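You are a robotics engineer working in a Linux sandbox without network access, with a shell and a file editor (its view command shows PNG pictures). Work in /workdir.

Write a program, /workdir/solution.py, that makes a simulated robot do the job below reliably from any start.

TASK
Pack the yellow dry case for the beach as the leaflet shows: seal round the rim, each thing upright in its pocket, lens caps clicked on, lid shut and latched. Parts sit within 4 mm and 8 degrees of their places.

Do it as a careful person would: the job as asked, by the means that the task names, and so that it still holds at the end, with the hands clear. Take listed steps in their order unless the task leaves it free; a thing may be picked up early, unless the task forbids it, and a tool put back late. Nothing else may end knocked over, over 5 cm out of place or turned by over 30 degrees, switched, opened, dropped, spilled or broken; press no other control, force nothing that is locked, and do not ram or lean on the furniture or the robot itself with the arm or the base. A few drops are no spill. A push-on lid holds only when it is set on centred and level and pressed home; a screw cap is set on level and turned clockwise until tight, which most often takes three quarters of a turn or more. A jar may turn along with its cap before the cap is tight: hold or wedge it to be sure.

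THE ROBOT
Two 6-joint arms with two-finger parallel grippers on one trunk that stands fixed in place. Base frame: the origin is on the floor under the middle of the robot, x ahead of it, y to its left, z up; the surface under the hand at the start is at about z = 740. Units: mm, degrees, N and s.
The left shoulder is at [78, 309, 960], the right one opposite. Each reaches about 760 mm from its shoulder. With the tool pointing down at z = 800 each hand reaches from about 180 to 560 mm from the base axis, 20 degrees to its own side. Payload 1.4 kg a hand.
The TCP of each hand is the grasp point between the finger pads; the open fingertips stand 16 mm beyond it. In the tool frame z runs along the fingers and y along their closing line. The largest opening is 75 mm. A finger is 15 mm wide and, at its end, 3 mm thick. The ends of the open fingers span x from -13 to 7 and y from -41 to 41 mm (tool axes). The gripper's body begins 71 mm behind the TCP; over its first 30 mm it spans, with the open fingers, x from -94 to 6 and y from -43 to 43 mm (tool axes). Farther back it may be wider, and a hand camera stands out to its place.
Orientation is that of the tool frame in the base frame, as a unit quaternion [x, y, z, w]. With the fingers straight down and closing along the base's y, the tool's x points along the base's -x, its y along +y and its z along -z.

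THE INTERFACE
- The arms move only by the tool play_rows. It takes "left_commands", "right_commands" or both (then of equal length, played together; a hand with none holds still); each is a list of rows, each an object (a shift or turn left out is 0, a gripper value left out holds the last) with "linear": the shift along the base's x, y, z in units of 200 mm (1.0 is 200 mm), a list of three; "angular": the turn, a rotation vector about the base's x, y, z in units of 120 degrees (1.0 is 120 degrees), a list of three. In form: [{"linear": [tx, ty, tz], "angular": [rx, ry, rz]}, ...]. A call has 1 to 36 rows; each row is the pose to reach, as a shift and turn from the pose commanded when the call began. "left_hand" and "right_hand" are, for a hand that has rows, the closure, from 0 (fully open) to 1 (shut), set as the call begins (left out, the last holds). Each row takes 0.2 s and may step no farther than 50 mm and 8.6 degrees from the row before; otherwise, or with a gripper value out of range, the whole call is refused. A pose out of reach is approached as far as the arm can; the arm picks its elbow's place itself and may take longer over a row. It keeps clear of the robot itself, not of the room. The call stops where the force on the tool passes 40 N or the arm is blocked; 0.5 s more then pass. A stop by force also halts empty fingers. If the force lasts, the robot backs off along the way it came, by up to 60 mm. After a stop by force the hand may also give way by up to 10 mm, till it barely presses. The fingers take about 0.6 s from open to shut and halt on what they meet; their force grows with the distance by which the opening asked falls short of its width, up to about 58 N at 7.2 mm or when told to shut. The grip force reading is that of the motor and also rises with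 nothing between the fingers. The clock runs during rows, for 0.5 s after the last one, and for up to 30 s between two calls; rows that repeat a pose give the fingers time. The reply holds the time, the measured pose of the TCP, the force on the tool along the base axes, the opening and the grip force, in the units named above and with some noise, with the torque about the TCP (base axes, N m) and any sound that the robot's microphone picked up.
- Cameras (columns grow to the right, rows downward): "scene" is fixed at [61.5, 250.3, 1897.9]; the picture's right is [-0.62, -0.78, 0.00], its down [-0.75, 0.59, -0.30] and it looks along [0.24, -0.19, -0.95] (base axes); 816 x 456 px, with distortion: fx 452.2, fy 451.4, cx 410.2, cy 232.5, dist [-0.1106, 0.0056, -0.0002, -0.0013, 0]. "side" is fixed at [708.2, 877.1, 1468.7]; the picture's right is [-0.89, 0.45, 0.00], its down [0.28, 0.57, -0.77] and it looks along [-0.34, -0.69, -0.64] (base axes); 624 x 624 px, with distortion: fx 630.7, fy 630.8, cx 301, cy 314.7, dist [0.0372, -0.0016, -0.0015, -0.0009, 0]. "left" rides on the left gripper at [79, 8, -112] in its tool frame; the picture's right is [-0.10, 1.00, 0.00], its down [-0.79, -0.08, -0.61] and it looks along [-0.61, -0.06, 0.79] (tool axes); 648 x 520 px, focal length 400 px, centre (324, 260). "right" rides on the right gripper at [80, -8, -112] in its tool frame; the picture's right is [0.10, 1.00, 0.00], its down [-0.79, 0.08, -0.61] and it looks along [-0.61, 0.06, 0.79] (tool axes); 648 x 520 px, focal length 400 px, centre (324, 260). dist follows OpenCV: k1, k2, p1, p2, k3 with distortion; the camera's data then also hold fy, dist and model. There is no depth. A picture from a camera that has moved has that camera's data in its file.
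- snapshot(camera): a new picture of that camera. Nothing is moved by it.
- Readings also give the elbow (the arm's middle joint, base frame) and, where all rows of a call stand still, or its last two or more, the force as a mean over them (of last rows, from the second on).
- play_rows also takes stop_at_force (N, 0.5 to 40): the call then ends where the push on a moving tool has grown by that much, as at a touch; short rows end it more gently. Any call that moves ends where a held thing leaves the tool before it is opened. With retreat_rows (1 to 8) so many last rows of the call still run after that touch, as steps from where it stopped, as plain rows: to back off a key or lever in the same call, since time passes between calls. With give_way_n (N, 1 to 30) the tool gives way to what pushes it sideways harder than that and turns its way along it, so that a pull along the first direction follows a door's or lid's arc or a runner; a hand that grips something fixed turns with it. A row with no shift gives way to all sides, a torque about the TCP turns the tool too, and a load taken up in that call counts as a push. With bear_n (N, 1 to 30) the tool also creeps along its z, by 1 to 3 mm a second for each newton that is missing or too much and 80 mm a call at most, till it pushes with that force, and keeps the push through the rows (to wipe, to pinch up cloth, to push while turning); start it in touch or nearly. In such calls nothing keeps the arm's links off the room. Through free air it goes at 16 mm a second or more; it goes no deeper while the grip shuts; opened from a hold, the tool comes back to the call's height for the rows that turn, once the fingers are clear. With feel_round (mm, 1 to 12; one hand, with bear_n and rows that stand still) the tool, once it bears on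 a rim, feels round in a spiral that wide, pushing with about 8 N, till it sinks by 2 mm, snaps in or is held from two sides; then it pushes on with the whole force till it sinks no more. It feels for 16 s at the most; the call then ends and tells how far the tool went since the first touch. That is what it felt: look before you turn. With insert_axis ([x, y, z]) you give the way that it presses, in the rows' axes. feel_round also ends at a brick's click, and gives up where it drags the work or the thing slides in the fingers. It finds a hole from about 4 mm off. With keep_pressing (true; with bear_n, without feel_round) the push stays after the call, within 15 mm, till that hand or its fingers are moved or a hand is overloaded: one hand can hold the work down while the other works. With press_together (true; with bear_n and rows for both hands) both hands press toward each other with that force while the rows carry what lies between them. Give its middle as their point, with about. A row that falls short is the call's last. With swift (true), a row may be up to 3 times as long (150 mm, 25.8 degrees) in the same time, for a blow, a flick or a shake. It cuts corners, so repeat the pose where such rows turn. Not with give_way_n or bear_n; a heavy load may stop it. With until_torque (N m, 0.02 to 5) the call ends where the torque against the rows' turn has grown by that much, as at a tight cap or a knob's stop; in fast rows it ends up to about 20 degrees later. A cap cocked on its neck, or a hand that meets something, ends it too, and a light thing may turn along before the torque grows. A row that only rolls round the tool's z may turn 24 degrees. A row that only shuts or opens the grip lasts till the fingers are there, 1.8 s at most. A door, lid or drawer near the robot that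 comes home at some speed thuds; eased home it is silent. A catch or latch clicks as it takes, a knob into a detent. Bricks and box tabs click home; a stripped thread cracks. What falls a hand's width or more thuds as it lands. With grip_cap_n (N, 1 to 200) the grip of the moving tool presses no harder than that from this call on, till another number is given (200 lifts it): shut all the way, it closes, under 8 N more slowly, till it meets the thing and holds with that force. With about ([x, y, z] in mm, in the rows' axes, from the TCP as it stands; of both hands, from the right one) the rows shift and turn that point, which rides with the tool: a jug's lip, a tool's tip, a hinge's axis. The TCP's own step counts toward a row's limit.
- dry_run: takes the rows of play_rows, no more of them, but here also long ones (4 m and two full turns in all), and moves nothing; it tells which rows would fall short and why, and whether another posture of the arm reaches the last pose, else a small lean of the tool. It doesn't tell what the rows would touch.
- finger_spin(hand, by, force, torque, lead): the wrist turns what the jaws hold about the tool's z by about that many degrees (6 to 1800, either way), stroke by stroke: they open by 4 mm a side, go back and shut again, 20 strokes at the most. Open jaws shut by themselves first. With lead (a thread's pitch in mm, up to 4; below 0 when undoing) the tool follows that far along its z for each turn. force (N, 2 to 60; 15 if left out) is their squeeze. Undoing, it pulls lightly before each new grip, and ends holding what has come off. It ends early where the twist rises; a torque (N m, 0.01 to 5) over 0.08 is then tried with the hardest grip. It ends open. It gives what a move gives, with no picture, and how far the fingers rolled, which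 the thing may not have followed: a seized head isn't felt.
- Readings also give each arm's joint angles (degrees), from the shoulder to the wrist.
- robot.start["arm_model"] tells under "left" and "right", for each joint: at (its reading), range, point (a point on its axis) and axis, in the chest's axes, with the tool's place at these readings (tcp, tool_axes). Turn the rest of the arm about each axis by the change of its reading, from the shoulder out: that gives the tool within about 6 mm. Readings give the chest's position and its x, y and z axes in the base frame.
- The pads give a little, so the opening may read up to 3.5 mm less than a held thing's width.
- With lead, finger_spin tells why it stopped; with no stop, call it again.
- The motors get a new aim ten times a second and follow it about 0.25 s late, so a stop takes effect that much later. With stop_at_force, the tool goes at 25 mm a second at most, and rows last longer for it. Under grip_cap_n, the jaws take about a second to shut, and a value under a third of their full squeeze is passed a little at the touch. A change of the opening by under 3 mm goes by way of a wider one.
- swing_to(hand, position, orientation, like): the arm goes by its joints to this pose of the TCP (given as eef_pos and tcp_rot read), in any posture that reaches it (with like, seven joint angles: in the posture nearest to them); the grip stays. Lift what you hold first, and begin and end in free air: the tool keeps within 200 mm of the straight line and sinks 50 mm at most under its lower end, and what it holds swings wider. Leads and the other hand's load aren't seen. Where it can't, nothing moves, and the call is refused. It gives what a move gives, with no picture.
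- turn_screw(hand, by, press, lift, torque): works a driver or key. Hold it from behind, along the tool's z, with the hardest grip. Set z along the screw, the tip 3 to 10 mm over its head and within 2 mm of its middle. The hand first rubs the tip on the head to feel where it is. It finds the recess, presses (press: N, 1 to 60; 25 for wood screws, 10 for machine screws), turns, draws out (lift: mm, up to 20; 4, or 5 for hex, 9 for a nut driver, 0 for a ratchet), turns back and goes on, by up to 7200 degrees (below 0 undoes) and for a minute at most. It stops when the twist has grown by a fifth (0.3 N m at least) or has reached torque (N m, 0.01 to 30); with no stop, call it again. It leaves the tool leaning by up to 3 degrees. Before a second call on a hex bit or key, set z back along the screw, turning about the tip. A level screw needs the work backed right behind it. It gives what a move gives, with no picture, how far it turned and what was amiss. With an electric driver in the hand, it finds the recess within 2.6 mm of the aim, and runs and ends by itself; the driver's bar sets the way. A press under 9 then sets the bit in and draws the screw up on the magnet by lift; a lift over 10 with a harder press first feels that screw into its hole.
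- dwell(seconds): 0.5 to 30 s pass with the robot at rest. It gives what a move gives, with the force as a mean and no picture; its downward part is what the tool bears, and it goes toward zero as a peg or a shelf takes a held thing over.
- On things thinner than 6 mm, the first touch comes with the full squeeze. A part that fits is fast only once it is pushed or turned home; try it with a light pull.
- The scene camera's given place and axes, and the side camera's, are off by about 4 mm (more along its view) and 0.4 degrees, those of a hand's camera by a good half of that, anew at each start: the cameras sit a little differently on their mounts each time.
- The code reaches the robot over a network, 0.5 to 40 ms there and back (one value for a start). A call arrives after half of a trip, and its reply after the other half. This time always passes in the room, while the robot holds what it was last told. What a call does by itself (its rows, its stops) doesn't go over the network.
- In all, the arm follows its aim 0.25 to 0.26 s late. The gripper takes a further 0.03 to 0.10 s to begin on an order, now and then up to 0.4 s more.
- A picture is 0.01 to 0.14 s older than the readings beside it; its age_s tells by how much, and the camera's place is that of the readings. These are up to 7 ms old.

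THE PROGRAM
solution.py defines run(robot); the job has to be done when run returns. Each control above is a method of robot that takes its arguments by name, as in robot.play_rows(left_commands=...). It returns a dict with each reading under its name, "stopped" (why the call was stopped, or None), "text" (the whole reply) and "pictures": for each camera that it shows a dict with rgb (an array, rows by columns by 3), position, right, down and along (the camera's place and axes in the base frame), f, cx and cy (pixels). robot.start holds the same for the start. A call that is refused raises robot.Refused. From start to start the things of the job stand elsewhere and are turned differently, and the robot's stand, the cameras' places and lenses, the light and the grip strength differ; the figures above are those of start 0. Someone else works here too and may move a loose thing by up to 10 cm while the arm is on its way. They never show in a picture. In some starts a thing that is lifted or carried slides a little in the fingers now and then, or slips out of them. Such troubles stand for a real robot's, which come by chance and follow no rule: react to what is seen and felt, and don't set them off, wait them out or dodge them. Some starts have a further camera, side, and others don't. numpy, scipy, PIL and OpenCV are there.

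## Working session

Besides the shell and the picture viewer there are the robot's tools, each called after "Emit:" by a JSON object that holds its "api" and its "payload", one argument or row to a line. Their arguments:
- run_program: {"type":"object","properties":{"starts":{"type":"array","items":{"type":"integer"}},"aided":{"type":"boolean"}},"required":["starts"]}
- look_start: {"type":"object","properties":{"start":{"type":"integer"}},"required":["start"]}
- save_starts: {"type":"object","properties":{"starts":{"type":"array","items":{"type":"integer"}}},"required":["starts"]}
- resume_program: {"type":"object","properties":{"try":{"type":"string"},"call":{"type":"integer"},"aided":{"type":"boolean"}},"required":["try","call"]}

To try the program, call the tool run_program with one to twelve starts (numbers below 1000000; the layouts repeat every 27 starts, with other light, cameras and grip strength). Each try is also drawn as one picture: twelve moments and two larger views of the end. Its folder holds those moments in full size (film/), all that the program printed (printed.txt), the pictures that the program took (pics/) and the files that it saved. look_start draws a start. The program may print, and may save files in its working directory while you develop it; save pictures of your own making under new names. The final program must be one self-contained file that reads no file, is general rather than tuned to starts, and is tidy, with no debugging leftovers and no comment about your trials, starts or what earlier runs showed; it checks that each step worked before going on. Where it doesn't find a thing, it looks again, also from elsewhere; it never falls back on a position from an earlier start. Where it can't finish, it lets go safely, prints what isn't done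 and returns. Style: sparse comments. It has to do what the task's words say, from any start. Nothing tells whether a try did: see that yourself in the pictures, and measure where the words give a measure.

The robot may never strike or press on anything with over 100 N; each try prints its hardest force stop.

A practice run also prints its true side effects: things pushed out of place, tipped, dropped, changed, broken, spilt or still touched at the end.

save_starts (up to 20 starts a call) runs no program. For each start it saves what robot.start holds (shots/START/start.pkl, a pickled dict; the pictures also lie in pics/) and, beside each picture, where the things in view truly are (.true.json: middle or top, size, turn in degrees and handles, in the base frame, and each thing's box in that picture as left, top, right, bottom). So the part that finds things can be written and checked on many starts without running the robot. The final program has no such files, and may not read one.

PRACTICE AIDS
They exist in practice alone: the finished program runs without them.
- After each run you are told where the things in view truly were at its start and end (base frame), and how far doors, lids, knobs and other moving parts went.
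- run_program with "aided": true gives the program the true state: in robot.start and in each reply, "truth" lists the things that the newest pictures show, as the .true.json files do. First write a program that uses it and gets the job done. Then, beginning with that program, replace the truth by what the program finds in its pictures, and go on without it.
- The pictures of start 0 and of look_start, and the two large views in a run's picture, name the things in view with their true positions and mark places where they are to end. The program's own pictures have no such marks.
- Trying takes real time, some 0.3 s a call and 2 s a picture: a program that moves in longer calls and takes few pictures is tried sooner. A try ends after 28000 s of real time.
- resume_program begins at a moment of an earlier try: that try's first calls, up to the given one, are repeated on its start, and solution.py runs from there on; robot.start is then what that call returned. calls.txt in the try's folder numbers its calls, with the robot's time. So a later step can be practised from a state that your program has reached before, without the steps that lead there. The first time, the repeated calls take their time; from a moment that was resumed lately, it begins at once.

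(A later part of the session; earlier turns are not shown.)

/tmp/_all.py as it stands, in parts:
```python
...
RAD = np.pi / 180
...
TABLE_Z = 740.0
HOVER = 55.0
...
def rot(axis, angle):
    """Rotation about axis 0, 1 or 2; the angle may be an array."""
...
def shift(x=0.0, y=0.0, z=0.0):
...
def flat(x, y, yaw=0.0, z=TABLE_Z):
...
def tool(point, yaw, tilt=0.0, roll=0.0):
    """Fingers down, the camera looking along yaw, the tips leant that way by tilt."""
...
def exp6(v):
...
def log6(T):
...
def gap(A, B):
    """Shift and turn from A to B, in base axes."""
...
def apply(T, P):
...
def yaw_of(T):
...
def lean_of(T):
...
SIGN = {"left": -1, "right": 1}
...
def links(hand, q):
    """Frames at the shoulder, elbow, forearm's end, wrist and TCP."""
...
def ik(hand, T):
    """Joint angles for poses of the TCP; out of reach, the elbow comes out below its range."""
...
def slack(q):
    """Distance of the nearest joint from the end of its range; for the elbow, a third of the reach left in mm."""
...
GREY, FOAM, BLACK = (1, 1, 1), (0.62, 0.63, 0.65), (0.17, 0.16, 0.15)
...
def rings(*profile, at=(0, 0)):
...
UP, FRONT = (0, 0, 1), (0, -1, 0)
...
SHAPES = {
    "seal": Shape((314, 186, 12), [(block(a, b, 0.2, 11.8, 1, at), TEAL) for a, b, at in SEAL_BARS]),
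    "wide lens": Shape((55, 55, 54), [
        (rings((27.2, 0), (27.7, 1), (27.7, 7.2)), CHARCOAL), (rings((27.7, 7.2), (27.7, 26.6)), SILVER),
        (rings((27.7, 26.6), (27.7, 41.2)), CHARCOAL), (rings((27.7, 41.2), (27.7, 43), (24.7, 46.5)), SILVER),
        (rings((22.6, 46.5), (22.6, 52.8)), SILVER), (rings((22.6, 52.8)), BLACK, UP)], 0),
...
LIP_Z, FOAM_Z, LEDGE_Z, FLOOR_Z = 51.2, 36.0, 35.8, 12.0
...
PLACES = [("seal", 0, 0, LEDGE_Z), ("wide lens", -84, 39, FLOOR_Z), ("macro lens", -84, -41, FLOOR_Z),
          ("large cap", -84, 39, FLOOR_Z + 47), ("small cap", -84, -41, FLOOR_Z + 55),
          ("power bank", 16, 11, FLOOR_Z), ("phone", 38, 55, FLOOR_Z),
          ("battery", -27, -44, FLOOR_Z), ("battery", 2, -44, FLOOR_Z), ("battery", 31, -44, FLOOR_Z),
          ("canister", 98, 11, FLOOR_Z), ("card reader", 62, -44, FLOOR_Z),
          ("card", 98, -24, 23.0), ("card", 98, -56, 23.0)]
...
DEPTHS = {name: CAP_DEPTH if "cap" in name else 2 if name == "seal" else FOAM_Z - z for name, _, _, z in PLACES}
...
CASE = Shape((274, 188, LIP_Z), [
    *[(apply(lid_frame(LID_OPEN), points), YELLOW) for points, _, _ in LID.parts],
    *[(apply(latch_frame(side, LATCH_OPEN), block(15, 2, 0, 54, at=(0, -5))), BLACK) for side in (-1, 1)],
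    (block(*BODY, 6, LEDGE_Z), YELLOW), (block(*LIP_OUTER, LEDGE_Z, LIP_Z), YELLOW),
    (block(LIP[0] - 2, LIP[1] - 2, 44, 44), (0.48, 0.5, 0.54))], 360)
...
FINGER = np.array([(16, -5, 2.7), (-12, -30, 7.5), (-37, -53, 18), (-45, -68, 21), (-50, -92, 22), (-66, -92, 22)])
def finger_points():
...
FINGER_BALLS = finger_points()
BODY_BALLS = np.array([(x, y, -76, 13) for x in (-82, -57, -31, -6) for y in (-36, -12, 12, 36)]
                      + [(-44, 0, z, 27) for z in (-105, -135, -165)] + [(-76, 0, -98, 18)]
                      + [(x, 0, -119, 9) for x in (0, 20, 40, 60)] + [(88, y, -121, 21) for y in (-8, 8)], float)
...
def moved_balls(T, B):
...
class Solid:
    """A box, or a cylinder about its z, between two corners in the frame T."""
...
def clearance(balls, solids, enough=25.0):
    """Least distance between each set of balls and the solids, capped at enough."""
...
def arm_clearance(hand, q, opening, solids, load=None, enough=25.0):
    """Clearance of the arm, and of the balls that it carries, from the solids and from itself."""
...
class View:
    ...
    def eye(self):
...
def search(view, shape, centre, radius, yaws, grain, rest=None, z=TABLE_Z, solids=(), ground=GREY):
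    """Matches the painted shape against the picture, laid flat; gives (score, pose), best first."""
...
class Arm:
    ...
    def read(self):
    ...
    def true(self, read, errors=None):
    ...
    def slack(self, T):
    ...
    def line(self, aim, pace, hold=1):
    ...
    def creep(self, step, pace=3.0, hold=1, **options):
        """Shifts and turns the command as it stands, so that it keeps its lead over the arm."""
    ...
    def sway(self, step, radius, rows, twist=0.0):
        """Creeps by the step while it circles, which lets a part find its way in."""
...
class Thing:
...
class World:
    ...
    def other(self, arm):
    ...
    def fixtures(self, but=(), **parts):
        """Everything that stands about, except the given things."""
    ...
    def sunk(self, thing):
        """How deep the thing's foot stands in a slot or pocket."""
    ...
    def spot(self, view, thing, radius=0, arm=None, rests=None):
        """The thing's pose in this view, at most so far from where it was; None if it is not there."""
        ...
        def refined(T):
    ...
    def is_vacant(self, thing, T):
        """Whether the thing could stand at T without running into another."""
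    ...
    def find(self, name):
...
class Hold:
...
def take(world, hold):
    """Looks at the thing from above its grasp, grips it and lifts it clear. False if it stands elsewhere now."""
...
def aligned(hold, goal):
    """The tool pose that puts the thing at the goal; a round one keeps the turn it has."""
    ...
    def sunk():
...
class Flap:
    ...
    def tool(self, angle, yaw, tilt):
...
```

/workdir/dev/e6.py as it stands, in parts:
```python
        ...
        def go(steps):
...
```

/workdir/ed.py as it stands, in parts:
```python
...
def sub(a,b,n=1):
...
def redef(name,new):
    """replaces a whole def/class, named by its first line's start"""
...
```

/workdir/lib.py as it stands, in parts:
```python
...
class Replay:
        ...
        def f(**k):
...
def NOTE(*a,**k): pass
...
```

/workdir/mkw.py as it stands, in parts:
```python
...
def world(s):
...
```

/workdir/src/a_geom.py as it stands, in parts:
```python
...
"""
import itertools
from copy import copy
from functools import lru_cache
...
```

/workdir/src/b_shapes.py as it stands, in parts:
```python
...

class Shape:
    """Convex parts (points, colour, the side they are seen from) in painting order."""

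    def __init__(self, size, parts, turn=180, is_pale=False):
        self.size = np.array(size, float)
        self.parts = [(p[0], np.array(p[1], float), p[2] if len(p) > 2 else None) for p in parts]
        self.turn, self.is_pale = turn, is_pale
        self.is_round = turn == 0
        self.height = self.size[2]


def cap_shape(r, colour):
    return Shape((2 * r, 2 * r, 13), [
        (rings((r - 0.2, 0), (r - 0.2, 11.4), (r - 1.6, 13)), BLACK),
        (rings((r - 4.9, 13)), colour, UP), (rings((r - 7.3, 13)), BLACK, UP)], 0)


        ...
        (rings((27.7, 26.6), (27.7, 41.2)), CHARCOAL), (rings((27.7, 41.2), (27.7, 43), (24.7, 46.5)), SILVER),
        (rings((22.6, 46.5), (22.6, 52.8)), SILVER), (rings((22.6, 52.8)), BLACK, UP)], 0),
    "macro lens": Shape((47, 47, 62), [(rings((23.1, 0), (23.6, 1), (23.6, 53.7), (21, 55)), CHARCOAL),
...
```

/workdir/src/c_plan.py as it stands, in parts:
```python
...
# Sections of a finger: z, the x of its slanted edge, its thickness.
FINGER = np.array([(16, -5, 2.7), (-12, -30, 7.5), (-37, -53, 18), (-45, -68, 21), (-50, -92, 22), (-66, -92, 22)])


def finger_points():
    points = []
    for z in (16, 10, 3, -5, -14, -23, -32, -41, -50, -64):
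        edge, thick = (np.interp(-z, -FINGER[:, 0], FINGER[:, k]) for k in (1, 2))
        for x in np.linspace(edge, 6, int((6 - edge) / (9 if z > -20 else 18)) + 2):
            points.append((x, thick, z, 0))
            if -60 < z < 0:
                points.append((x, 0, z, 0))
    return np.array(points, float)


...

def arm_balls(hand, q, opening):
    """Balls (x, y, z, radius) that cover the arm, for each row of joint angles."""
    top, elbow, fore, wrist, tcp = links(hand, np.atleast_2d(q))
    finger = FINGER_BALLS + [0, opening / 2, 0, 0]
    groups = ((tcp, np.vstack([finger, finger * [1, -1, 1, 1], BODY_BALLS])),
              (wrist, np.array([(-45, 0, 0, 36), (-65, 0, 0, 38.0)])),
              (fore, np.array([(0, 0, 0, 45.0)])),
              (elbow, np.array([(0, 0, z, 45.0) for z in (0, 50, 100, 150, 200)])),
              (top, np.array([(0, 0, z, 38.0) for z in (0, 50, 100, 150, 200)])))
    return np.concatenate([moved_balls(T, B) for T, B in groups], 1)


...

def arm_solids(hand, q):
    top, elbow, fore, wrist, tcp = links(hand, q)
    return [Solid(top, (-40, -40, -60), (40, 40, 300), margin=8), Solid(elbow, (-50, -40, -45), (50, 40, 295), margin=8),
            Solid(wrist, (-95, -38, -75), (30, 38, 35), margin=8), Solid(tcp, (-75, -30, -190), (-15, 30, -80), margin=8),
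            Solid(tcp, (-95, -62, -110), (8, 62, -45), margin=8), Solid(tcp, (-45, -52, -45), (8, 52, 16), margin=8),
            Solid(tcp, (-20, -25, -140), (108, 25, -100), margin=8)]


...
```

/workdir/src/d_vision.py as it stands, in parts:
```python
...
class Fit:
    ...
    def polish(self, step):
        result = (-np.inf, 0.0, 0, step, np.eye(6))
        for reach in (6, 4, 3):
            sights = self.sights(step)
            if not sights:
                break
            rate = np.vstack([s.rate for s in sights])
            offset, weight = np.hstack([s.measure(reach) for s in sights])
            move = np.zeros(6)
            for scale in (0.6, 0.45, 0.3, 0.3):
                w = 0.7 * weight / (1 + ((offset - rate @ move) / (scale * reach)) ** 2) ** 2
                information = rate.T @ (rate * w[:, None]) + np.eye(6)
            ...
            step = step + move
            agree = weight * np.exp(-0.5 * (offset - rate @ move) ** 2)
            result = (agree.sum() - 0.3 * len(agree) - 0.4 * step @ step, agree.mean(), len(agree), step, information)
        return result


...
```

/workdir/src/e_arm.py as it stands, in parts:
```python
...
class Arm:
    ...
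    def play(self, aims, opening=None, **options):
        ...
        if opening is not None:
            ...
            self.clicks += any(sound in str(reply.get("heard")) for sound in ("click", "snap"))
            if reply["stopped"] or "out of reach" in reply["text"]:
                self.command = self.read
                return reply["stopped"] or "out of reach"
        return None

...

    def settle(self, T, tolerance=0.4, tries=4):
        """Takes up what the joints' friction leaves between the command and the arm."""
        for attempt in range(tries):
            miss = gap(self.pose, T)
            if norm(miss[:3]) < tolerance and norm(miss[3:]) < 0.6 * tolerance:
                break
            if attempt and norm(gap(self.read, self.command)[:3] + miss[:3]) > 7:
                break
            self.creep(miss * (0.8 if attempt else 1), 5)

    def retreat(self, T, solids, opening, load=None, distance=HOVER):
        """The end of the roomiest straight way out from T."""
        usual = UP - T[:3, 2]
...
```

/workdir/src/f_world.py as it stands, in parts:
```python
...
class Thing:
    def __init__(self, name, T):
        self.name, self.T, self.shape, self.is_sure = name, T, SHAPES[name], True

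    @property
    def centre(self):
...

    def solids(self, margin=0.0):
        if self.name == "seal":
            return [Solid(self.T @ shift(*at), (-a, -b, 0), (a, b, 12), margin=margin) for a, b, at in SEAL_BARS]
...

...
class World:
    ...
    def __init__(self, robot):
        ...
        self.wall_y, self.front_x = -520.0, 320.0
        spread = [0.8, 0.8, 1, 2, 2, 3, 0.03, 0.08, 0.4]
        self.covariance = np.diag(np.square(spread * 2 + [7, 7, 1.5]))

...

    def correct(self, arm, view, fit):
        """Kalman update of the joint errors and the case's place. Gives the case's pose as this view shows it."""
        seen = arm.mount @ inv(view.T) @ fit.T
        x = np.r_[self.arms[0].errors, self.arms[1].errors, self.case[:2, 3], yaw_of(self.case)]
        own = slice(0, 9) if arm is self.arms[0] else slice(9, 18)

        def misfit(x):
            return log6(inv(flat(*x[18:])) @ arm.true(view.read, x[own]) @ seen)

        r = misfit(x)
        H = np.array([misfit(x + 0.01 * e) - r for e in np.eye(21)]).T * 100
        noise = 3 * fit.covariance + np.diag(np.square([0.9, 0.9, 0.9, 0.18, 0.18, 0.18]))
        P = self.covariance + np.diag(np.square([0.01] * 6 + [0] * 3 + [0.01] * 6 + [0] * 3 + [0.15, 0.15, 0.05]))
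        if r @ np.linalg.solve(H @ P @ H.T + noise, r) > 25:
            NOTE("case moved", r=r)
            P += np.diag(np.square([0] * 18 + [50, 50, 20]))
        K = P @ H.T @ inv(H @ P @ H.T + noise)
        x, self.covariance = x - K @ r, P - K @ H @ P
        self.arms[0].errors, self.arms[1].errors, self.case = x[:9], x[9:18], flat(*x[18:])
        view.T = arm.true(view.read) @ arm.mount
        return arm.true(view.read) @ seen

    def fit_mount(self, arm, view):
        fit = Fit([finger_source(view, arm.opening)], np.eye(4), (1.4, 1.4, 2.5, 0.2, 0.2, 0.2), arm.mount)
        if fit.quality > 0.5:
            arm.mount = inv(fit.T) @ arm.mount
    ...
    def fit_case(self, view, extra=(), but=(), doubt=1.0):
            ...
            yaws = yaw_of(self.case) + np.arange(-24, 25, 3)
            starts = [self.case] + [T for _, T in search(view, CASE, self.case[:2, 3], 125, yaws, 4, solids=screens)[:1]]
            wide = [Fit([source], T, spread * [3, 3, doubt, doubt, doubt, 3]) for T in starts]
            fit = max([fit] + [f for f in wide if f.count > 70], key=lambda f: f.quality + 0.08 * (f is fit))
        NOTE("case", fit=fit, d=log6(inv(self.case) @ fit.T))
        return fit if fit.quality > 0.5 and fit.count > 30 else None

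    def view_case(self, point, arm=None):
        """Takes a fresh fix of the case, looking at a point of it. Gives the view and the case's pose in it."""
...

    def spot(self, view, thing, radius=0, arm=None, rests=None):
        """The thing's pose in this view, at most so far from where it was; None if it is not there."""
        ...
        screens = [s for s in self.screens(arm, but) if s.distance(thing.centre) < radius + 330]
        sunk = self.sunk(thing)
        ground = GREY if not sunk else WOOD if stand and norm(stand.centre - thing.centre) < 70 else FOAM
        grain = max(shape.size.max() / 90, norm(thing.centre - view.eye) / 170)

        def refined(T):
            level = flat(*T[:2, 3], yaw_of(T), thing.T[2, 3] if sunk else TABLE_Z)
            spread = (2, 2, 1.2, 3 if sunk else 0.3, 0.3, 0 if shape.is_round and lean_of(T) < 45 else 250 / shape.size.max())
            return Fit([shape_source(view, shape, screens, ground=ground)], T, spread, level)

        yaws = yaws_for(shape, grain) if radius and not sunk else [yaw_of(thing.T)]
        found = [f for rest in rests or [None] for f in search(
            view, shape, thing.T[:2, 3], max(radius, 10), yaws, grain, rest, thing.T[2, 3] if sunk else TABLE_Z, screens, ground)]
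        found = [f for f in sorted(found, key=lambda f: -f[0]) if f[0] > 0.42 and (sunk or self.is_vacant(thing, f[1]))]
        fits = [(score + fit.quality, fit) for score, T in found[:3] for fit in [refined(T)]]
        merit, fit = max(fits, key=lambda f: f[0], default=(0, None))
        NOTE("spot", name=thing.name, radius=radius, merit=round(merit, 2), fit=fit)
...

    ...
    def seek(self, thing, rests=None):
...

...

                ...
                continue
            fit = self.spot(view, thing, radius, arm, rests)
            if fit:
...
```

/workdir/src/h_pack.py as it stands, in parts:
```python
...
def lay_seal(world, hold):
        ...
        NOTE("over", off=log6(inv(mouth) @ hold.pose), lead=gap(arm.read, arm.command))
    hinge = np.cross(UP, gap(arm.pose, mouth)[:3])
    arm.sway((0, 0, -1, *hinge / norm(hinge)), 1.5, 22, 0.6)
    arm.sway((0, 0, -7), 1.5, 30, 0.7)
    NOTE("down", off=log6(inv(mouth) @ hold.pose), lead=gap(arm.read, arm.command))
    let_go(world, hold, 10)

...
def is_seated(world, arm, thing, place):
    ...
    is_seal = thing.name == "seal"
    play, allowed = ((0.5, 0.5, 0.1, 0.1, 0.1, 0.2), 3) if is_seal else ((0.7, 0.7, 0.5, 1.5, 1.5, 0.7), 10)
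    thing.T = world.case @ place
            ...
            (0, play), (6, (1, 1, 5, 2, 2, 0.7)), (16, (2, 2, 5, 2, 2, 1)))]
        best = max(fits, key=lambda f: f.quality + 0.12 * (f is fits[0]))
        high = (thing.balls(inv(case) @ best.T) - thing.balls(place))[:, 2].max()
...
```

View /workdir/pics/m.png

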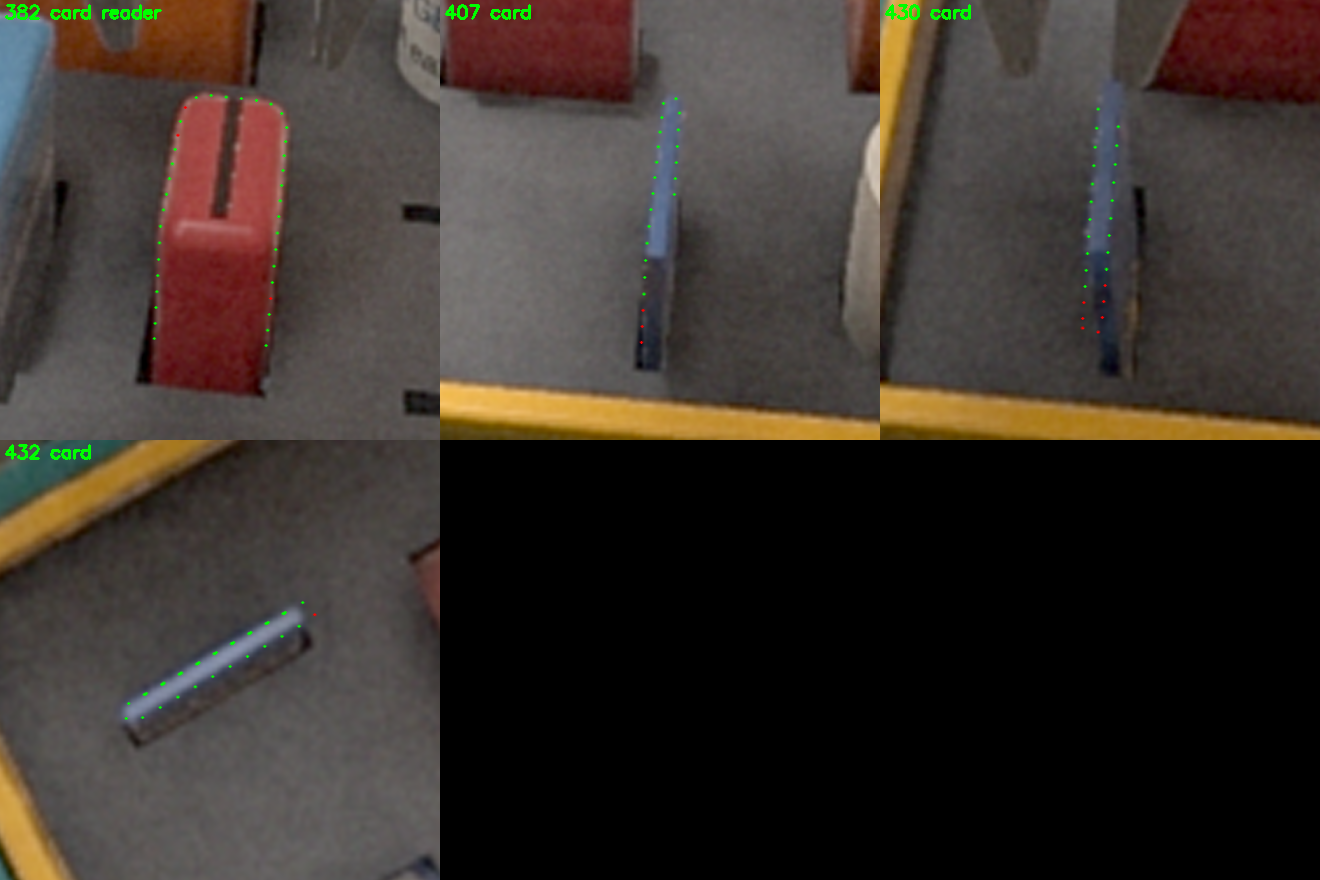

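```bash
cd /workdir && cp -r src src_v1 && python3 - <<'E'
from ed import *
# ---- shapes
redef('class Shape','''
class Shape:
    """Convex parts (points, colour, the side they are seen from) in painting order."""

    def __init__(self, size, parts, turn=180, is_pale=False):
        self.size = np.array(size, float)
        self.parts = [(p[0], np.array(p[1], float), p[2] if len(p) > 2 else None) for p in parts]
        self.turn, self.is_pale = turn, is_pale
        self.is_round = turn == 0
        self.height = self.size[2]
        self.rests = [self.resting(rot(*turn)) for turn in ((0, 0), (0, 90), (0, -90), (0, 180), (1, 90), (1, -90))]

    def resting(self, turn):
        """Its pose when it is turned so, with its middle over the origin."""
        return shift(z=abs(turn[2, :3]) @ self.size / 2) @ turn @ shift(z=-self.height / 2)
''')
sub("(rings((22.6, 52.8)), BLACK, UP)], 0),","(rings((22.6, 52.8)), BLACK, UP)], 0, True),")
# ---- clearance
sub('''def finger_points():
    points = []
    for z in (16, 10, 3, -5, -14, -23, -32, -41, -50, -64):
        edge, thick = (np.interp(-z, -FINGER[:, 0], FINGER[:, k]) for k in (1, 2))
''','''def finger_points():
    points = []
    for z, edge, thick in FINGER_STEPS:
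''')
sub('''(-50, -92, 22), (-66, -92, 22)])
''','''(-50, -92, 22), (-66, -92, 22)])
FINGER_STEPS = [[np.interp(-z, -FINGER[:, 0], column) for column in FINGER.T]
                for z in (16, 10, 3, -5, -14, -23, -32, -41, -50, -64)]
''')
sub('''def arm_balls(hand, q, opening):''','''def hand_balls(opening):
    finger = FINGER_BALLS + [0, opening / 2, 0, 0]
    return np.vstack([finger, finger * [1, -1, 1, 1], BODY_BALLS])


def arm_balls(hand, q, opening):''')
sub('''    finger = FINGER_BALLS + [0, opening / 2, 0, 0]
    groups = ((tcp, np.vstack([finger, finger * [1, -1, 1, 1], BODY_BALLS])),
''','''    groups = ((tcp, hand_balls(opening)),
''')
redef('def arm_solids','''
def hand_solids(T, width=None):
    """Given the width that it holds, the fingers are followed closely, with room to let go."""
    solids = [Solid(T, (-75, -30, -190), (-15, 30, -80), margin=8), Solid(T, (-95, -62, -110), (8, 62, -50), margin=6),
              Solid(T, (-20, -25, -140), (108, 25, -100), margin=8)]
    if width is None:
        return solids + [Solid(T, (-45, -52, -50), (8, 52, 16), margin=8)]
    for (tip, _, _), (root, edge, thick) in zip(FINGER_STEPS, FINGER_STEPS[1:-1]):
        for y in (width / 2, -width / 2 - 4 - thick):
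            solids.append(Solid(T, (edge, y, root), (6, y + 4 + thick, tip)))
    return solids


def arm_solids(hand, q, width=None):
    top, elbow, fore, wrist, tcp = links(hand, q)
    return [Solid(top, (-40, -40, -60), (40, 40, 300), margin=8), Solid(elbow, (-50, -40, -45), (50, 40, 295), margin=8),
            Solid(wrist, (-95, -38, -75), (30, 38, 35), margin=8), *hand_solids(tcp, width)]
''')
# ---- vision
sub("agree.mean(), len(agree), step, information)","agree.sum() / max(len(agree), 20),\n                      len(agree), step, information)")
# ---- arm
redef('    def settle','''
    def settle(self, T, tolerance=0.4, tries=4):
        """Takes up what friction and load leave between the command and the arm."""
        for attempt in range(tries):
            miss = gap(self.pose, T)
            if norm(miss[:3]) < tolerance and norm(miss[3:]) < 0.6 * tolerance:
                break
            lead = gap(self.read, self.command)[:3] + miss[:3]
            if attempt and norm(lead - (0, 0, 2.5)) > 8:
                break
            self.creep(miss * (0.8 if attempt else 1), 5, hold=4)
''')
sub('''            if reply["stopped"] or "out of reach" in reply["text"]:
                self.command = self.read
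''','''            if reply["stopped"] or "out of reach" in reply["text"]:
                self.state.update(self.robot.dwell(seconds=0.6))
                self.command = self.read
''')
# ---- calibration
sub("spread = [0.8, 0.8, 1, 2, 2, 3, 0.03, 0.08, 0.4]","spread = [1.6, 1.2, 1.4, 4, 3, 4, 0.03, 0.08, 0.5]")
redef('    def correct','''
    def correct(self, arm, view, fit):
        """Kalman update of the joint errors and the case's place. Gives the case's pose as this view shows it."""
        seen = arm.mount @ inv(view.T) @ fit.T
        x = prior = np.r_[self.arms[0].errors, self.arms[1].errors, self.case[:2, 3], yaw_of(self.case)]
        own = slice(0, 9) if arm is self.arms[0] else slice(9, 18)

        def misfit(x):
            return log6(inv(flat(*x[18:])) @ arm.true(view.read, x[own]) @ seen)

        noise = 3 * fit.covariance + np.diag(np.square([1.1, 1.1, 0.9, 0.2, 0.2, 0.2]))
        P = self.covariance + np.diag(np.square(([0.015] * 6 + [0] * 3) * 2 + [0.15, 0.15, 0.05]))
        for k in range(3):
            r = misfit(x)
            H = np.array([misfit(x + 0.01 * e) - r for e in np.eye(21)]).T * 100
            if k == 0 and r @ np.linalg.solve(H @ P @ H.T + noise, r) > 45:
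                NOTE("case moved", r=r)
                P += np.diag(np.square([0] * 18 + [50, 50, 20]))
            K = P @ H.T @ inv(H @ P @ H.T + noise)
            x = prior - K @ (r + H @ (prior - x))
        self.covariance = P - K @ H @ P
        self.arms[0].errors, self.arms[1].errors, self.case = x[:9], x[9:18], flat(*x[18:])
        view.T = arm.true(view.read) @ arm.mount
        return arm.true(view.read) @ seen
''')
sub('''            starts = [self.case] + [T for _, T in search(view, CASE, self.case[:2, 3], 125, yaws, 4, solids=screens)[:1]]
''','''            starts = [self.case]
            for _, T in search(view, CASE, self.case[:2, 3], 125, yaws, 4, solids=screens)[:1]:
                # Either the case has shifted, or the camera points another way than is read.
                a, b = (apply(C, (0, 0, FOAM_Z)) - view.eye for C in (self.case, T))
                swivel = exp6(np.r_[0, 0, 0, np.cross(a, b) / (a @ b) / RAD]) @ rot(2, yaw_of(inv(self.case) @ T))
                starts += [T, shift(*view.eye) @ swivel @ shift(*-view.eye) @ self.case][:2 if doubt > 3 else 1]
''')
sub('''        found = [f for rest in rests or [None] for f in search(
            view, shape, thing.T[:2, 3], max(radius, 10), yaws, grain, rest, thing.T[2, 3] if sunk else TABLE_Z, screens, ground)]
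        found = [f for f in sorted(found, key=lambda f: -f[0]) if f[0] > 0.42 and (sunk or self.is_vacant(thing, f[1]))]
        fits = [(score + fit.quality, fit) for score, T in found[:3] for fit in [refined(T)]]
''','''        found = search(view, shape, thing.T[:2, 3], max(radius, 10), yaws, grain, None, floor, screens, ground)
        found = [f for f in found if f[0] > 0.42 and (sunk or self.is_vacant(thing, f[1]))][:3]
        if not radius and not any(score > 0.6 for score, _ in found):
            found.append((0.55, thing.T))
        fits = [(score + fit.quality, fit) for score, T in found for fit in [refined(T)]]
''')
sub("level = flat(*T[:2, 3], yaw_of(T), thing.T[2, 3] if sunk else TABLE_Z)","level = flat(*T[:2, 3], yaw_of(T), floor)")
sub("        sunk = self.sunk(thing)\n","        sunk = self.sunk(thing)\n        floor = thing.T[2, 3] if sunk else TABLE_Z\n")
sub("def spot(self, view, thing, radius=0, arm=None, rests=None):","def spot(self, view, thing, radius=0, arm=None):")
sub("fit = self.spot(view, thing, radius, arm, rests)","fit = self.spot(view, thing, radius, arm)")
sub("3 if sunk else 0.3","5 if sunk else 0.3")
sub("(0.7, 0.7, 0.5, 1.5, 1.5, 0.7), 10)","(0.7, 0.7, 0.5, 3, 2, 0.7), 10)")
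sub("f.quality + 0.12 * (f is fits[0])","f.quality + (0.12 if is_seal else 0.25) * (f is fits[0])")
sub('''    hinge = np.cross(UP, gap(arm.pose, mouth)[:3])
    arm.sway((0, 0, -1, *hinge / norm(hinge)), 1.5, 22, 0.6)
    arm.sway((0, 0, -7), 1.5, 30, 0.7)
    NOTE("down", off=log6(inv(mouth) @ hold.pose), lead=gap(arm.read, arm.command))
''','''    arm.sway((0, 0, -8), 0.8, 30, 0.3)
    for _ in range(3):
        NOTE("down", off=log6(inv(mouth) @ hold.pose), lead=gap(arm.read, arm.command))
        miss = gap(arm.pose, aligned(hold, mouth))
        if miss[2] < 3 and hold.is_held:
            arm.sway(miss * (1, 1, 0, 0, 0, 1), 2, 24, 0.6)
''')
E
cat > src/g_grasp.py <<'E'


# ---------------------------------------------------------------- choosing grasps

# How far (lean, twist) the pads may be off a thing's faces; closing then draws it into line.
SQUARE = [(0, 0)]
SKEWS = (SQUARE, [(lean, twist) for lean in (0, -4, 4, -8, 8) for twist in (0, -12, 12)],
         [(lean, twist) for lean in (0, -12, 12, -16, 16, -20, 20) for twist in (0, -12, 12, -24, 24)])
PASS_COST = 4.0


def way_out(poses, distance, upward=1.0):
    """The poses drawn back along the fingers and, by that weight, upward."""
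    out = np.multiply(UP, upward) - poses[..., :3, 2]
    moved = poses.copy()
    moved[..., :3, 3] += distance * out / norm(out, axis=-1, keepdims=True)
    return moved


def dipped(x, y, z, yaw, tilt):
    """The tool pose whose fingertips reach down to z."""
    return tool((x, y, z + max(16 * np.cos(tilt * RAD) + a * np.sin(tilt * RAD) for a in (7, -6))), yaw, tilt)


def tipped(x, y, z, tilt):
    """The same with the fingertips, rather than the TCP, over x and y."""
    return dipped(x - 11 * np.sin(tilt * RAD), y, z, 0, tilt)


def columns(rows):
    return tuple(np.array(column) for column in zip(*rows))


def clears_palm(name, grasp):
    return Thing(name, None).balls(inv(grasp))[:, 2].min() > -46


def seal_grasps():
    rows = []
    for tilt, side in itertools.product(range(-20, 66, 5), (-1, 1)):
        for face, wall, stations in ((0, 89.8, (-105, -70, -35, 0, 40, 80)), (90, 132.9, (-64, -46, -28, 28, 55))):
            rows += [(rot(2, face) @ tipped(along, side * wall, 4.5, tilt), 6, 0, (tilt / 32) ** 2 + ((along + 30) / 45) ** 2)
                     for along in stations]
    return columns(rows)


@lru_cache
def top_grasps(name, lean=0):
    """Tool poses in the thing's frame, its extent across and along the pads, and a cost."""
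    if name == "seal":
        return seal_grasps()
    shape, rows = SHAPES[name], []
    faces = (0, 90) if name in ("battery", "card reader") else (0, 180) if shape.turn == 360 else (0,)
    depths = (-5.5,) if "cap" in name else (10, 6) if "lens" in name else (-2, -6) if name == "card" else (8, 2, -4)
    pivot = shift(z=shape.height * (0.3 if shape.turn == 360 else 0.7))
    for face, (rank, depth), tilt in itertools.product(faces, enumerate(depths), range(-45, 76, 5)):
        length, width = shape.size[:2][::-1 if face == 90 else 1]
        for along in (0, -15, -30, -45, 20) if length > 60 else (0,):
            G = dipped(along, 0, shape.height - depth - 16, 0, tilt)
            if abs(along) < length / 2 - 5 and clears_palm(name, rot(2, face) @ G):
                cost = (tilt / 32) ** 2 + 0.5 * rank ** 2 + (along / 22) ** 2 + 0.3 * (width > length)
                spread = 2 * (shape.height - pivot[2, 3]) * np.sin(abs(lean) * RAD)
                rows.append((rot(2, face) @ pivot @ rot(0, lean) @ inv(pivot) @ G, width + spread, length, cost))
    return columns(rows)


@lru_cache
def all_grasps(name):
    """Tool poses, widths and costs of the grasps from every side."""
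    shape, rows = SHAPES[name], []
    for rest, face, tilt in itertools.product(shape.rests, (0, 90, 180, 270), range(-30, 46, 15)):
        back = inv(rot(2, face) @ rest)
        length, width, height = shape.size @ abs(back[:3, :3])
        if width > 67 or (shape.is_round and abs(back[0, 1]) < 0.5):
            continue
        is_rolling = shape.is_round and abs(back[2, 0]) > 0.5
        depths = [height / 2 + 7] if is_rolling else sorted({min(depth, height - 1.2) for depth in (11, 20)})
        reach = 0 if shape.is_round and not is_rolling else max(0.4 * length - 4, 0)
        for depth, along in itertools.product(depths, sorted({-reach, 0, reach})):
            G = back @ tipped(along, 0, height - depth, tilt)
            cost = (tilt / 60) ** 2 + (along / 40) ** 2 + 8 / depth
            if clears_palm(name, G):
                rows += [(rot(2, turn) @ G, width, cost) for turn in range(0, 180 if shape.is_round else 1, 30)]
    return columns(rows)


def pose_costs(arm, poses, openings, solids, rise, upward=1.0, enough=7.0, leaves=True):
    """What it costs to work at each pose and to leave it; infinite where the arm cannot."""
    openings = np.broadcast_to(openings, len(poses))
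    stations = [poses, way_out(poses, 20, upward), way_out(poses, HOVER, upward), shift(z=rise) @ poses][:4 if leaves else 1]
    free = np.min([arm.slack(P) for P in stations], 0)
    room = np.where(free > 2.5, enough, -1.0)
    for P, opening in itertools.product(stations, np.unique(openings)):
        k = np.flatnonzero((room > 0.5) & (openings == opening))
        if len(k):
            room[k] = np.minimum(room[k], arm_clearance(arm.hand, ik(arm.hand, P[k]), opening, solids, None, enough))
    cost = (np.maximum(14 - free, 0) / 8) ** 2 + ((enough - room) / 5.5) ** 2
    return np.where((room > 0.5) & (openings < 80), cost, np.inf)


def cheapest(costs, count):
    order = np.argsort(costs)[:count]
    return order[np.isfinite(costs[order])]


class Hold:
    """A hand's grasp of a thing: the tool's pose in the thing's frame, and the same before the fingers close.

    The goal is where this grasp puts the thing; the meeting is where it takes the thing from the other hand.
    """

    def __init__(self, arm, thing, grasp, width, cost, goal=None):
        self.arm, self.thing, self.width, self.cost, self.goal = arm, thing, width, cost, goal
        self.grasp = self.reach = grasp
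        self.opening = min(width + 14, 75)
        self.meeting, self.first_grasp, self.views = None, None, []

    @property
    def is_held(self):
        return self.first_grasp is not None and max(self.width - 5, 0.5) < self.arm.opening < self.width + 5

    @property
    def load(self):
        return self.thing.balls(inv(self.grasp))

    @property
    def pose(self):
        return self.arm.pose @ inv(self.grasp)


class Access:
    """For each top grasp of a thing at T: the arm's cheapest tool pose, the opening it needs, and the cost."""

    def __init__(self, arm, thing, T, solids, spare, rise, skews=SQUARE):
        self.arm, self.thing, self.T = arm, thing, T
        self.grasps, self.widths = top_grasps(thing.name)[:2]
        self.cost = np.full(len(self.grasps), np.inf)
        self.poses, self.openings = np.zeros_like(self.grasps), np.zeros(len(self.grasps))
        turn = thing.shape.turn
        for (lean, twist), upward in itertools.product(skews, (1.0,) if skews is SQUARE else (1.0, 0.0)):
            if twist and turn != 180:
                continue
            G, width, length, cost = top_grasps(thing.name, lean)
            poses = T @ rot(2, np.arange(0, 360, turn or 15) + twist)[:, None] @ G
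            opening = width + spare + length * np.sin(abs(twist) * RAD)
            costs = pose_costs(arm, poses.reshape(-1, 4, 4), np.tile(opening, len(poses)), solids, rise, upward)
            costs = costs.reshape(len(poses), -1) + cost / 2 + 0.6 * abs(lean) + 0.15 * abs(twist) + thing.misgivings(poses)
            k = np.flatnonzero(costs.min(0) < self.cost)
            self.cost[k], self.openings[k], self.poses[k] = costs.min(0)[k], opening[k], poses[costs.argmin(0)[k], k]

    def taking(self, k, give=None):
        hold = Hold(self.arm, self.thing, self.grasps[k], self.widths[k], self.cost[k])
        hold.reach, hold.opening = inv(self.T) @ self.poses[k], min(self.openings[k], 75)
        if give:
            hold.goal, hold.cost = give.poses[k] @ inv(hold.grasp), hold.cost + give.cost[k]
        return hold

    def givings(self):
        turns = rot(2, np.arange(0, 360, self.thing.shape.turn or 30))
        return [Hold(self.arm, self.thing, G, self.widths[k], self.cost[k], self.poses[k] @ inv(G))
                for k in self.varied(40) for G in turns @ self.grasps[k]]

    def varied(self, count):
        """The cheapest grasps, leaving out those that are much like a cheaper one."""
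        kept = []
        for k in cheapest(self.cost, 400):
            if len(kept) < count and all(norm(gap(self.grasps[k], self.grasps[j])) > 12 for j in kept):
                kept.append(k)
        return kept


def lying_holds(world, thing, solids):
    grasps, widths, costs = all_grasps(thing.name)
    poses = thing.T @ grasps
    k = np.flatnonzero(poses[:, 2, 2] < -0.3)
    holds = []
    for arm in world.arms:
        total = costs[k] + thing.misgivings(poses[k]) + 2 + 2 * poses[k, 2, 2]
        total += pose_costs(arm, poses[k], widths[k] + 10, solids, world.sunk(thing) + 6)
        holds += [Hold(arm, thing, grasps[k[j]], widths[k[j]], total[j]) for j in cheapest(total, 10)]
    for hold in holds:
        hold.opening = min(hold.width + 10, 75)
    return holds


def pass_costs(hold, options):
    """What it costs each of the other hand's holds to take over; infinite where the grippers are in each other's way."""
    grasps = inv(hold.grasp) @ np.array([option.grasp for option in options])
    widths = np.array([option.width for option in options])
    solids = hand_solids(np.eye(4), hold.width)
    room = np.where(grasps[:, 2, 2] < 0.4, 14.0, -1.0)
    stations = [(grasps @ shift(z=-d), 14) for d in (0, 20, 45)] + [(shift(z=d) @ grasps, 0) for d in (0, 20, 45)]
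    for (P, spare), width in itertools.product(stations, np.unique(widths)):
        k = np.flatnonzero((room > 3) & (widths == width))
        room[k] = np.minimum(room[k], clearance(moved_balls(P[k], hand_balls(width + spare)), solids, 14.0))
    return np.where(room > 3, [option.cost for option in options] + ((14 - room) / 6) ** 2 + PASS_COST, np.inf)


def plan_meeting(world, hold, onward, solids):
    """A pose, low and if possible beside the case, in which the thing can change hands; or None."""
    turns = np.tile(np.eye(4), (3000, 1, 1))
    turns[:, :3, :3] = Rotation.random(len(turns), random_state=0).as_matrix()
    across = turns[:, 1] @ (hold.grasp - onward.grasp)[:, 2] * SIGN[hold.arm.hand]
    turns = turns[np.argsort(-across)[:500]] @ shift(z=-hold.thing.shape.height / 2)
    T = np.vstack([shift(x, y, TABLE_Z + z) @ turns for x in (300, 380, 460) for y in (-160, -80, 0, 80, 160)
                   for z in (110, 160, 220)])
    stations = [(h, T @ h.grasp @ shift(z=-d)) for h in (hold, onward) for d in (0, HOVER)]
    free = np.min([h.arm.slack(P) for h, P in stations], 0)
    cost = (np.maximum(20 - free, 0) / 8) ** 2 + (T[:, 2, 3] + np.maximum(world.front_x + 60 - T[:, 0, 3], 0)) / 60
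    cost -= np.minimum(norm(T[:, :2, 3] - world.case[:2, 3], axis=1), 220) / 100
    k = cheapest(np.where(free > 8, cost, np.inf), 600)
    for h, P in stations:
        k = k[arm_clearance(h.arm.hand, ik(h.arm.hand, P[k]), h.opening, solids, h.load) > 22]
    for j in k[:40]:
        giver = arm_solids(hold.arm.hand, ik(hold.arm.hand, stations[0][1][j]), hold.width)
        balls = arm_balls(onward.arm.hand, [ik(onward.arm.hand, P[j]) for _, P in stations[2:]], onward.opening)
        if min(clearance(balls, giver[:3]).min(), clearance(balls[:, -13:], giver).min()) > 18:
            return T[j]
    return None


def plan_passes(world, firsts, gives, solids, limit):
    """The cheapest run of holds that starts with one of the first and ends at the goal; or None."""
    thing, order = gives[0].thing, itertools.count()
    to_come = {world.other(give.arm): PASS_COST + min(give.cost.min(), PASS_COST + min(g.cost.min() for g in gives))
               for give in gives}
    options = {give.arm: (give.givings(), [Hold(give.arm, thing, *row) for row in zip(*all_grasps(thing.name))])
               for give in gives}
    queue = sorted((hold.cost + to_come[hold.arm], next(order), [hold]) for hold in firsts)
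    for _ in range(70):
        if not queue or queue[0][0] >= limit:
            break
        *earlier, hold = chain = heapq.heappop(queue)[2]
        if earlier:
            hold.meeting = plan_meeting(world, earlier[-1], hold, solids)
            if hold.meeting is None:
                continue
            if hold.goal is not None:
                return chain
        for group in filter(None, options[world.other(hold.arm)]):
            costs = pass_costs(hold, group)
            for k in cheapest(costs, 3):
                onward = copy(group[k])
                onward.cost = hold.cost + costs[k]
                hope = onward.cost + (to_come[onward.arm] if onward.goal is None else 0) - 1.5 * len(chain)
                heapq.heappush(queue, (hope, next(order), chain + [onward]))
    return None


def plan_holds(world, thing, goal, rise):
    """The holds, hand after hand, that bring the thing to its goal; or None."""
    solids = world.fixtures([thing])
    for skews in (SQUARE, [(-3, 0), (3, 0)]):
        gives = [Access(arm, thing, goal, solids, 4, rise, skews) for arm in world.arms]
        if min(give.cost.min() for give in gives) < np.inf:
            break
    for skews in SKEWS if lean_of(thing.T) < 40 else ():
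        takes = [Access(arm, thing, thing.T, solids, 12, world.sunk(thing) + 6, skews) for arm in world.arms]
        direct = [take.taking(k, give) for take, give in zip(takes, gives) for k in cheapest(take.cost + give.cost, 1)]
        chain = sorted(direct, key=lambda hold: hold.cost)[:1]
        limit = chain[0].cost - 4 if chain else np.inf
        if thing.name != "seal" and limit > PASS_COST:
            chain = plan_passes(world, [take.taking(k) for take in takes for k in take.varied(12)], gives, solids, limit) or chain
        if chain:
            return chain
    return None if thing.name == "seal" else plan_passes(world, lying_holds(world, thing, solids), gives, solids, np.inf)
E
python3 - <<'E'
from ed import *
sub("import itertools\n","import heapq\nimport itertools\n")
sub('''        self.name, self.T, self.shape, self.is_sure = name, T, SHAPES[name], True
''','''        self.name, self.T, self.shape, self.is_sure = name, T, SHAPES[name], True
        self.failed_grips = []
''')
sub('''    def solids(self, margin=0.0):
''','''    def misgivings(self, poses):
        """A cost for tool poses that are turned much like one that failed."""
        return sum(2 * np.exp(3 * ((poses * T)[..., :3, :3].sum((-1, -2)) - 3)) for T in self.failed_grips)

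    def solids(self, margin=0.0):
''')
E
cat > feas.py <<'E'
from mkw import *
for s in map(int,sys.argv[1:]) if sys.argv[1:] else range(27):
    w=world(s);out=[]
    for place in PLACES:
        name,x,y,z=place;goal=w.case@shift(x,y,LIP_Z-2 if name=='seal' else z);th=w.find(name)
        if th is None: w.filled.append(place);continue
        t=time.time();ch=plan_holds(w,th,goal,DEPTHS[name]+6);t=time.time()-t
        if not ch: out.append(name+' NONE')
        elif len(ch)>1 or ch[-1].cost>6:
            out.append(f"{name[:6]} c={ch[-1].cost:.0f} t={t:.0f} skew={norm(gap(ch[0].reach,ch[0].grasp)[3:]):.0f} "+' '.join(f"{h.arm.hand[0]}{180-lean_of(h.grasp):.0f}/{h.width:.0f}"+('' if h.meeting is None else str(h.meeting[:3,3].round().astype(int))) for h in ch))
        w.loose.remove(th);w.filled.append(place)
    print(s,' | '.join(out),flush=True)
E
(python3 feas.py 1 3 4 6 9 10 12 & python3 feas.py 16 19 20 21 22 23 24 25 26; wait)
```

```text
1 phone c=17 t=5 skew=8 r5/9 l90/66[ 460 -148  819] r40/9[ 389 -154  819] | batter c=23 t=2 skew=23 r65/18
16 phone c=19 t=7 skew=16 r30/9 l50/9[ 463 -162  817]
19 power  c=13 t=3 skew=180 r0/21 l90/21[485  12 841] r180/21[ 373 -107  859] l15/21[454 -28 902]
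20 battery NONE
21 phone c=12 t=1 skew=0 r35/9 l90/9[476 182 881] r10/9[483 181 839]
22 power  c=9 t=2 skew=180 r0/21 l90/58[380 -68 824] r40/21[ 301 -152  822]
23 phone c=19 t=1 skew=8 r25/9 l60/9[ 463 -162  817]
24 phone c=9 t=1 skew=0 r30/9 l55/9[ 383 -162  817]
25 phone c=10 t=1 skew=0 l55/9
26 macro lens NONE | phone c=15 t=1 skew=20 r25/9 | card c=6 t=0 skew=4 r40/2 | card c=6 t=0 skew=8 r15/2
3 power  c=13 t=3 skew=0 r0/21 l90/21[ 474 -135  847] r180/21[ 454 -105  862] l25/21[454 -28 902] | phone c=9 t=1 skew=0 r50/9 l50/9[377  83 817] | card c=10 t=17 skew=12 l35/2 | card c=13 t=17 skew=16 l35/2
4 phone c=9 t=1 skew=0 r30/9 l50/9[ 383 -162  817]
6 phone c=8 t=0 skew=0 l55/9
9 power  c=9 t=1 skew=180 l55/21 | phone c=8 t=0 skew=0 l50/9 | card c=18 t=1 skew=4 l60/2 r105/2[ 466 -168  887] l35/2[ 457 -169  837]
10 phone NONE
12 phone c=24 t=1 skew=20 r40/9 l30/9[ 478 -183  834] | card c=10 t=0 skew=12 r30/2 | card c=9 t=0 skew=12 r20/2
```

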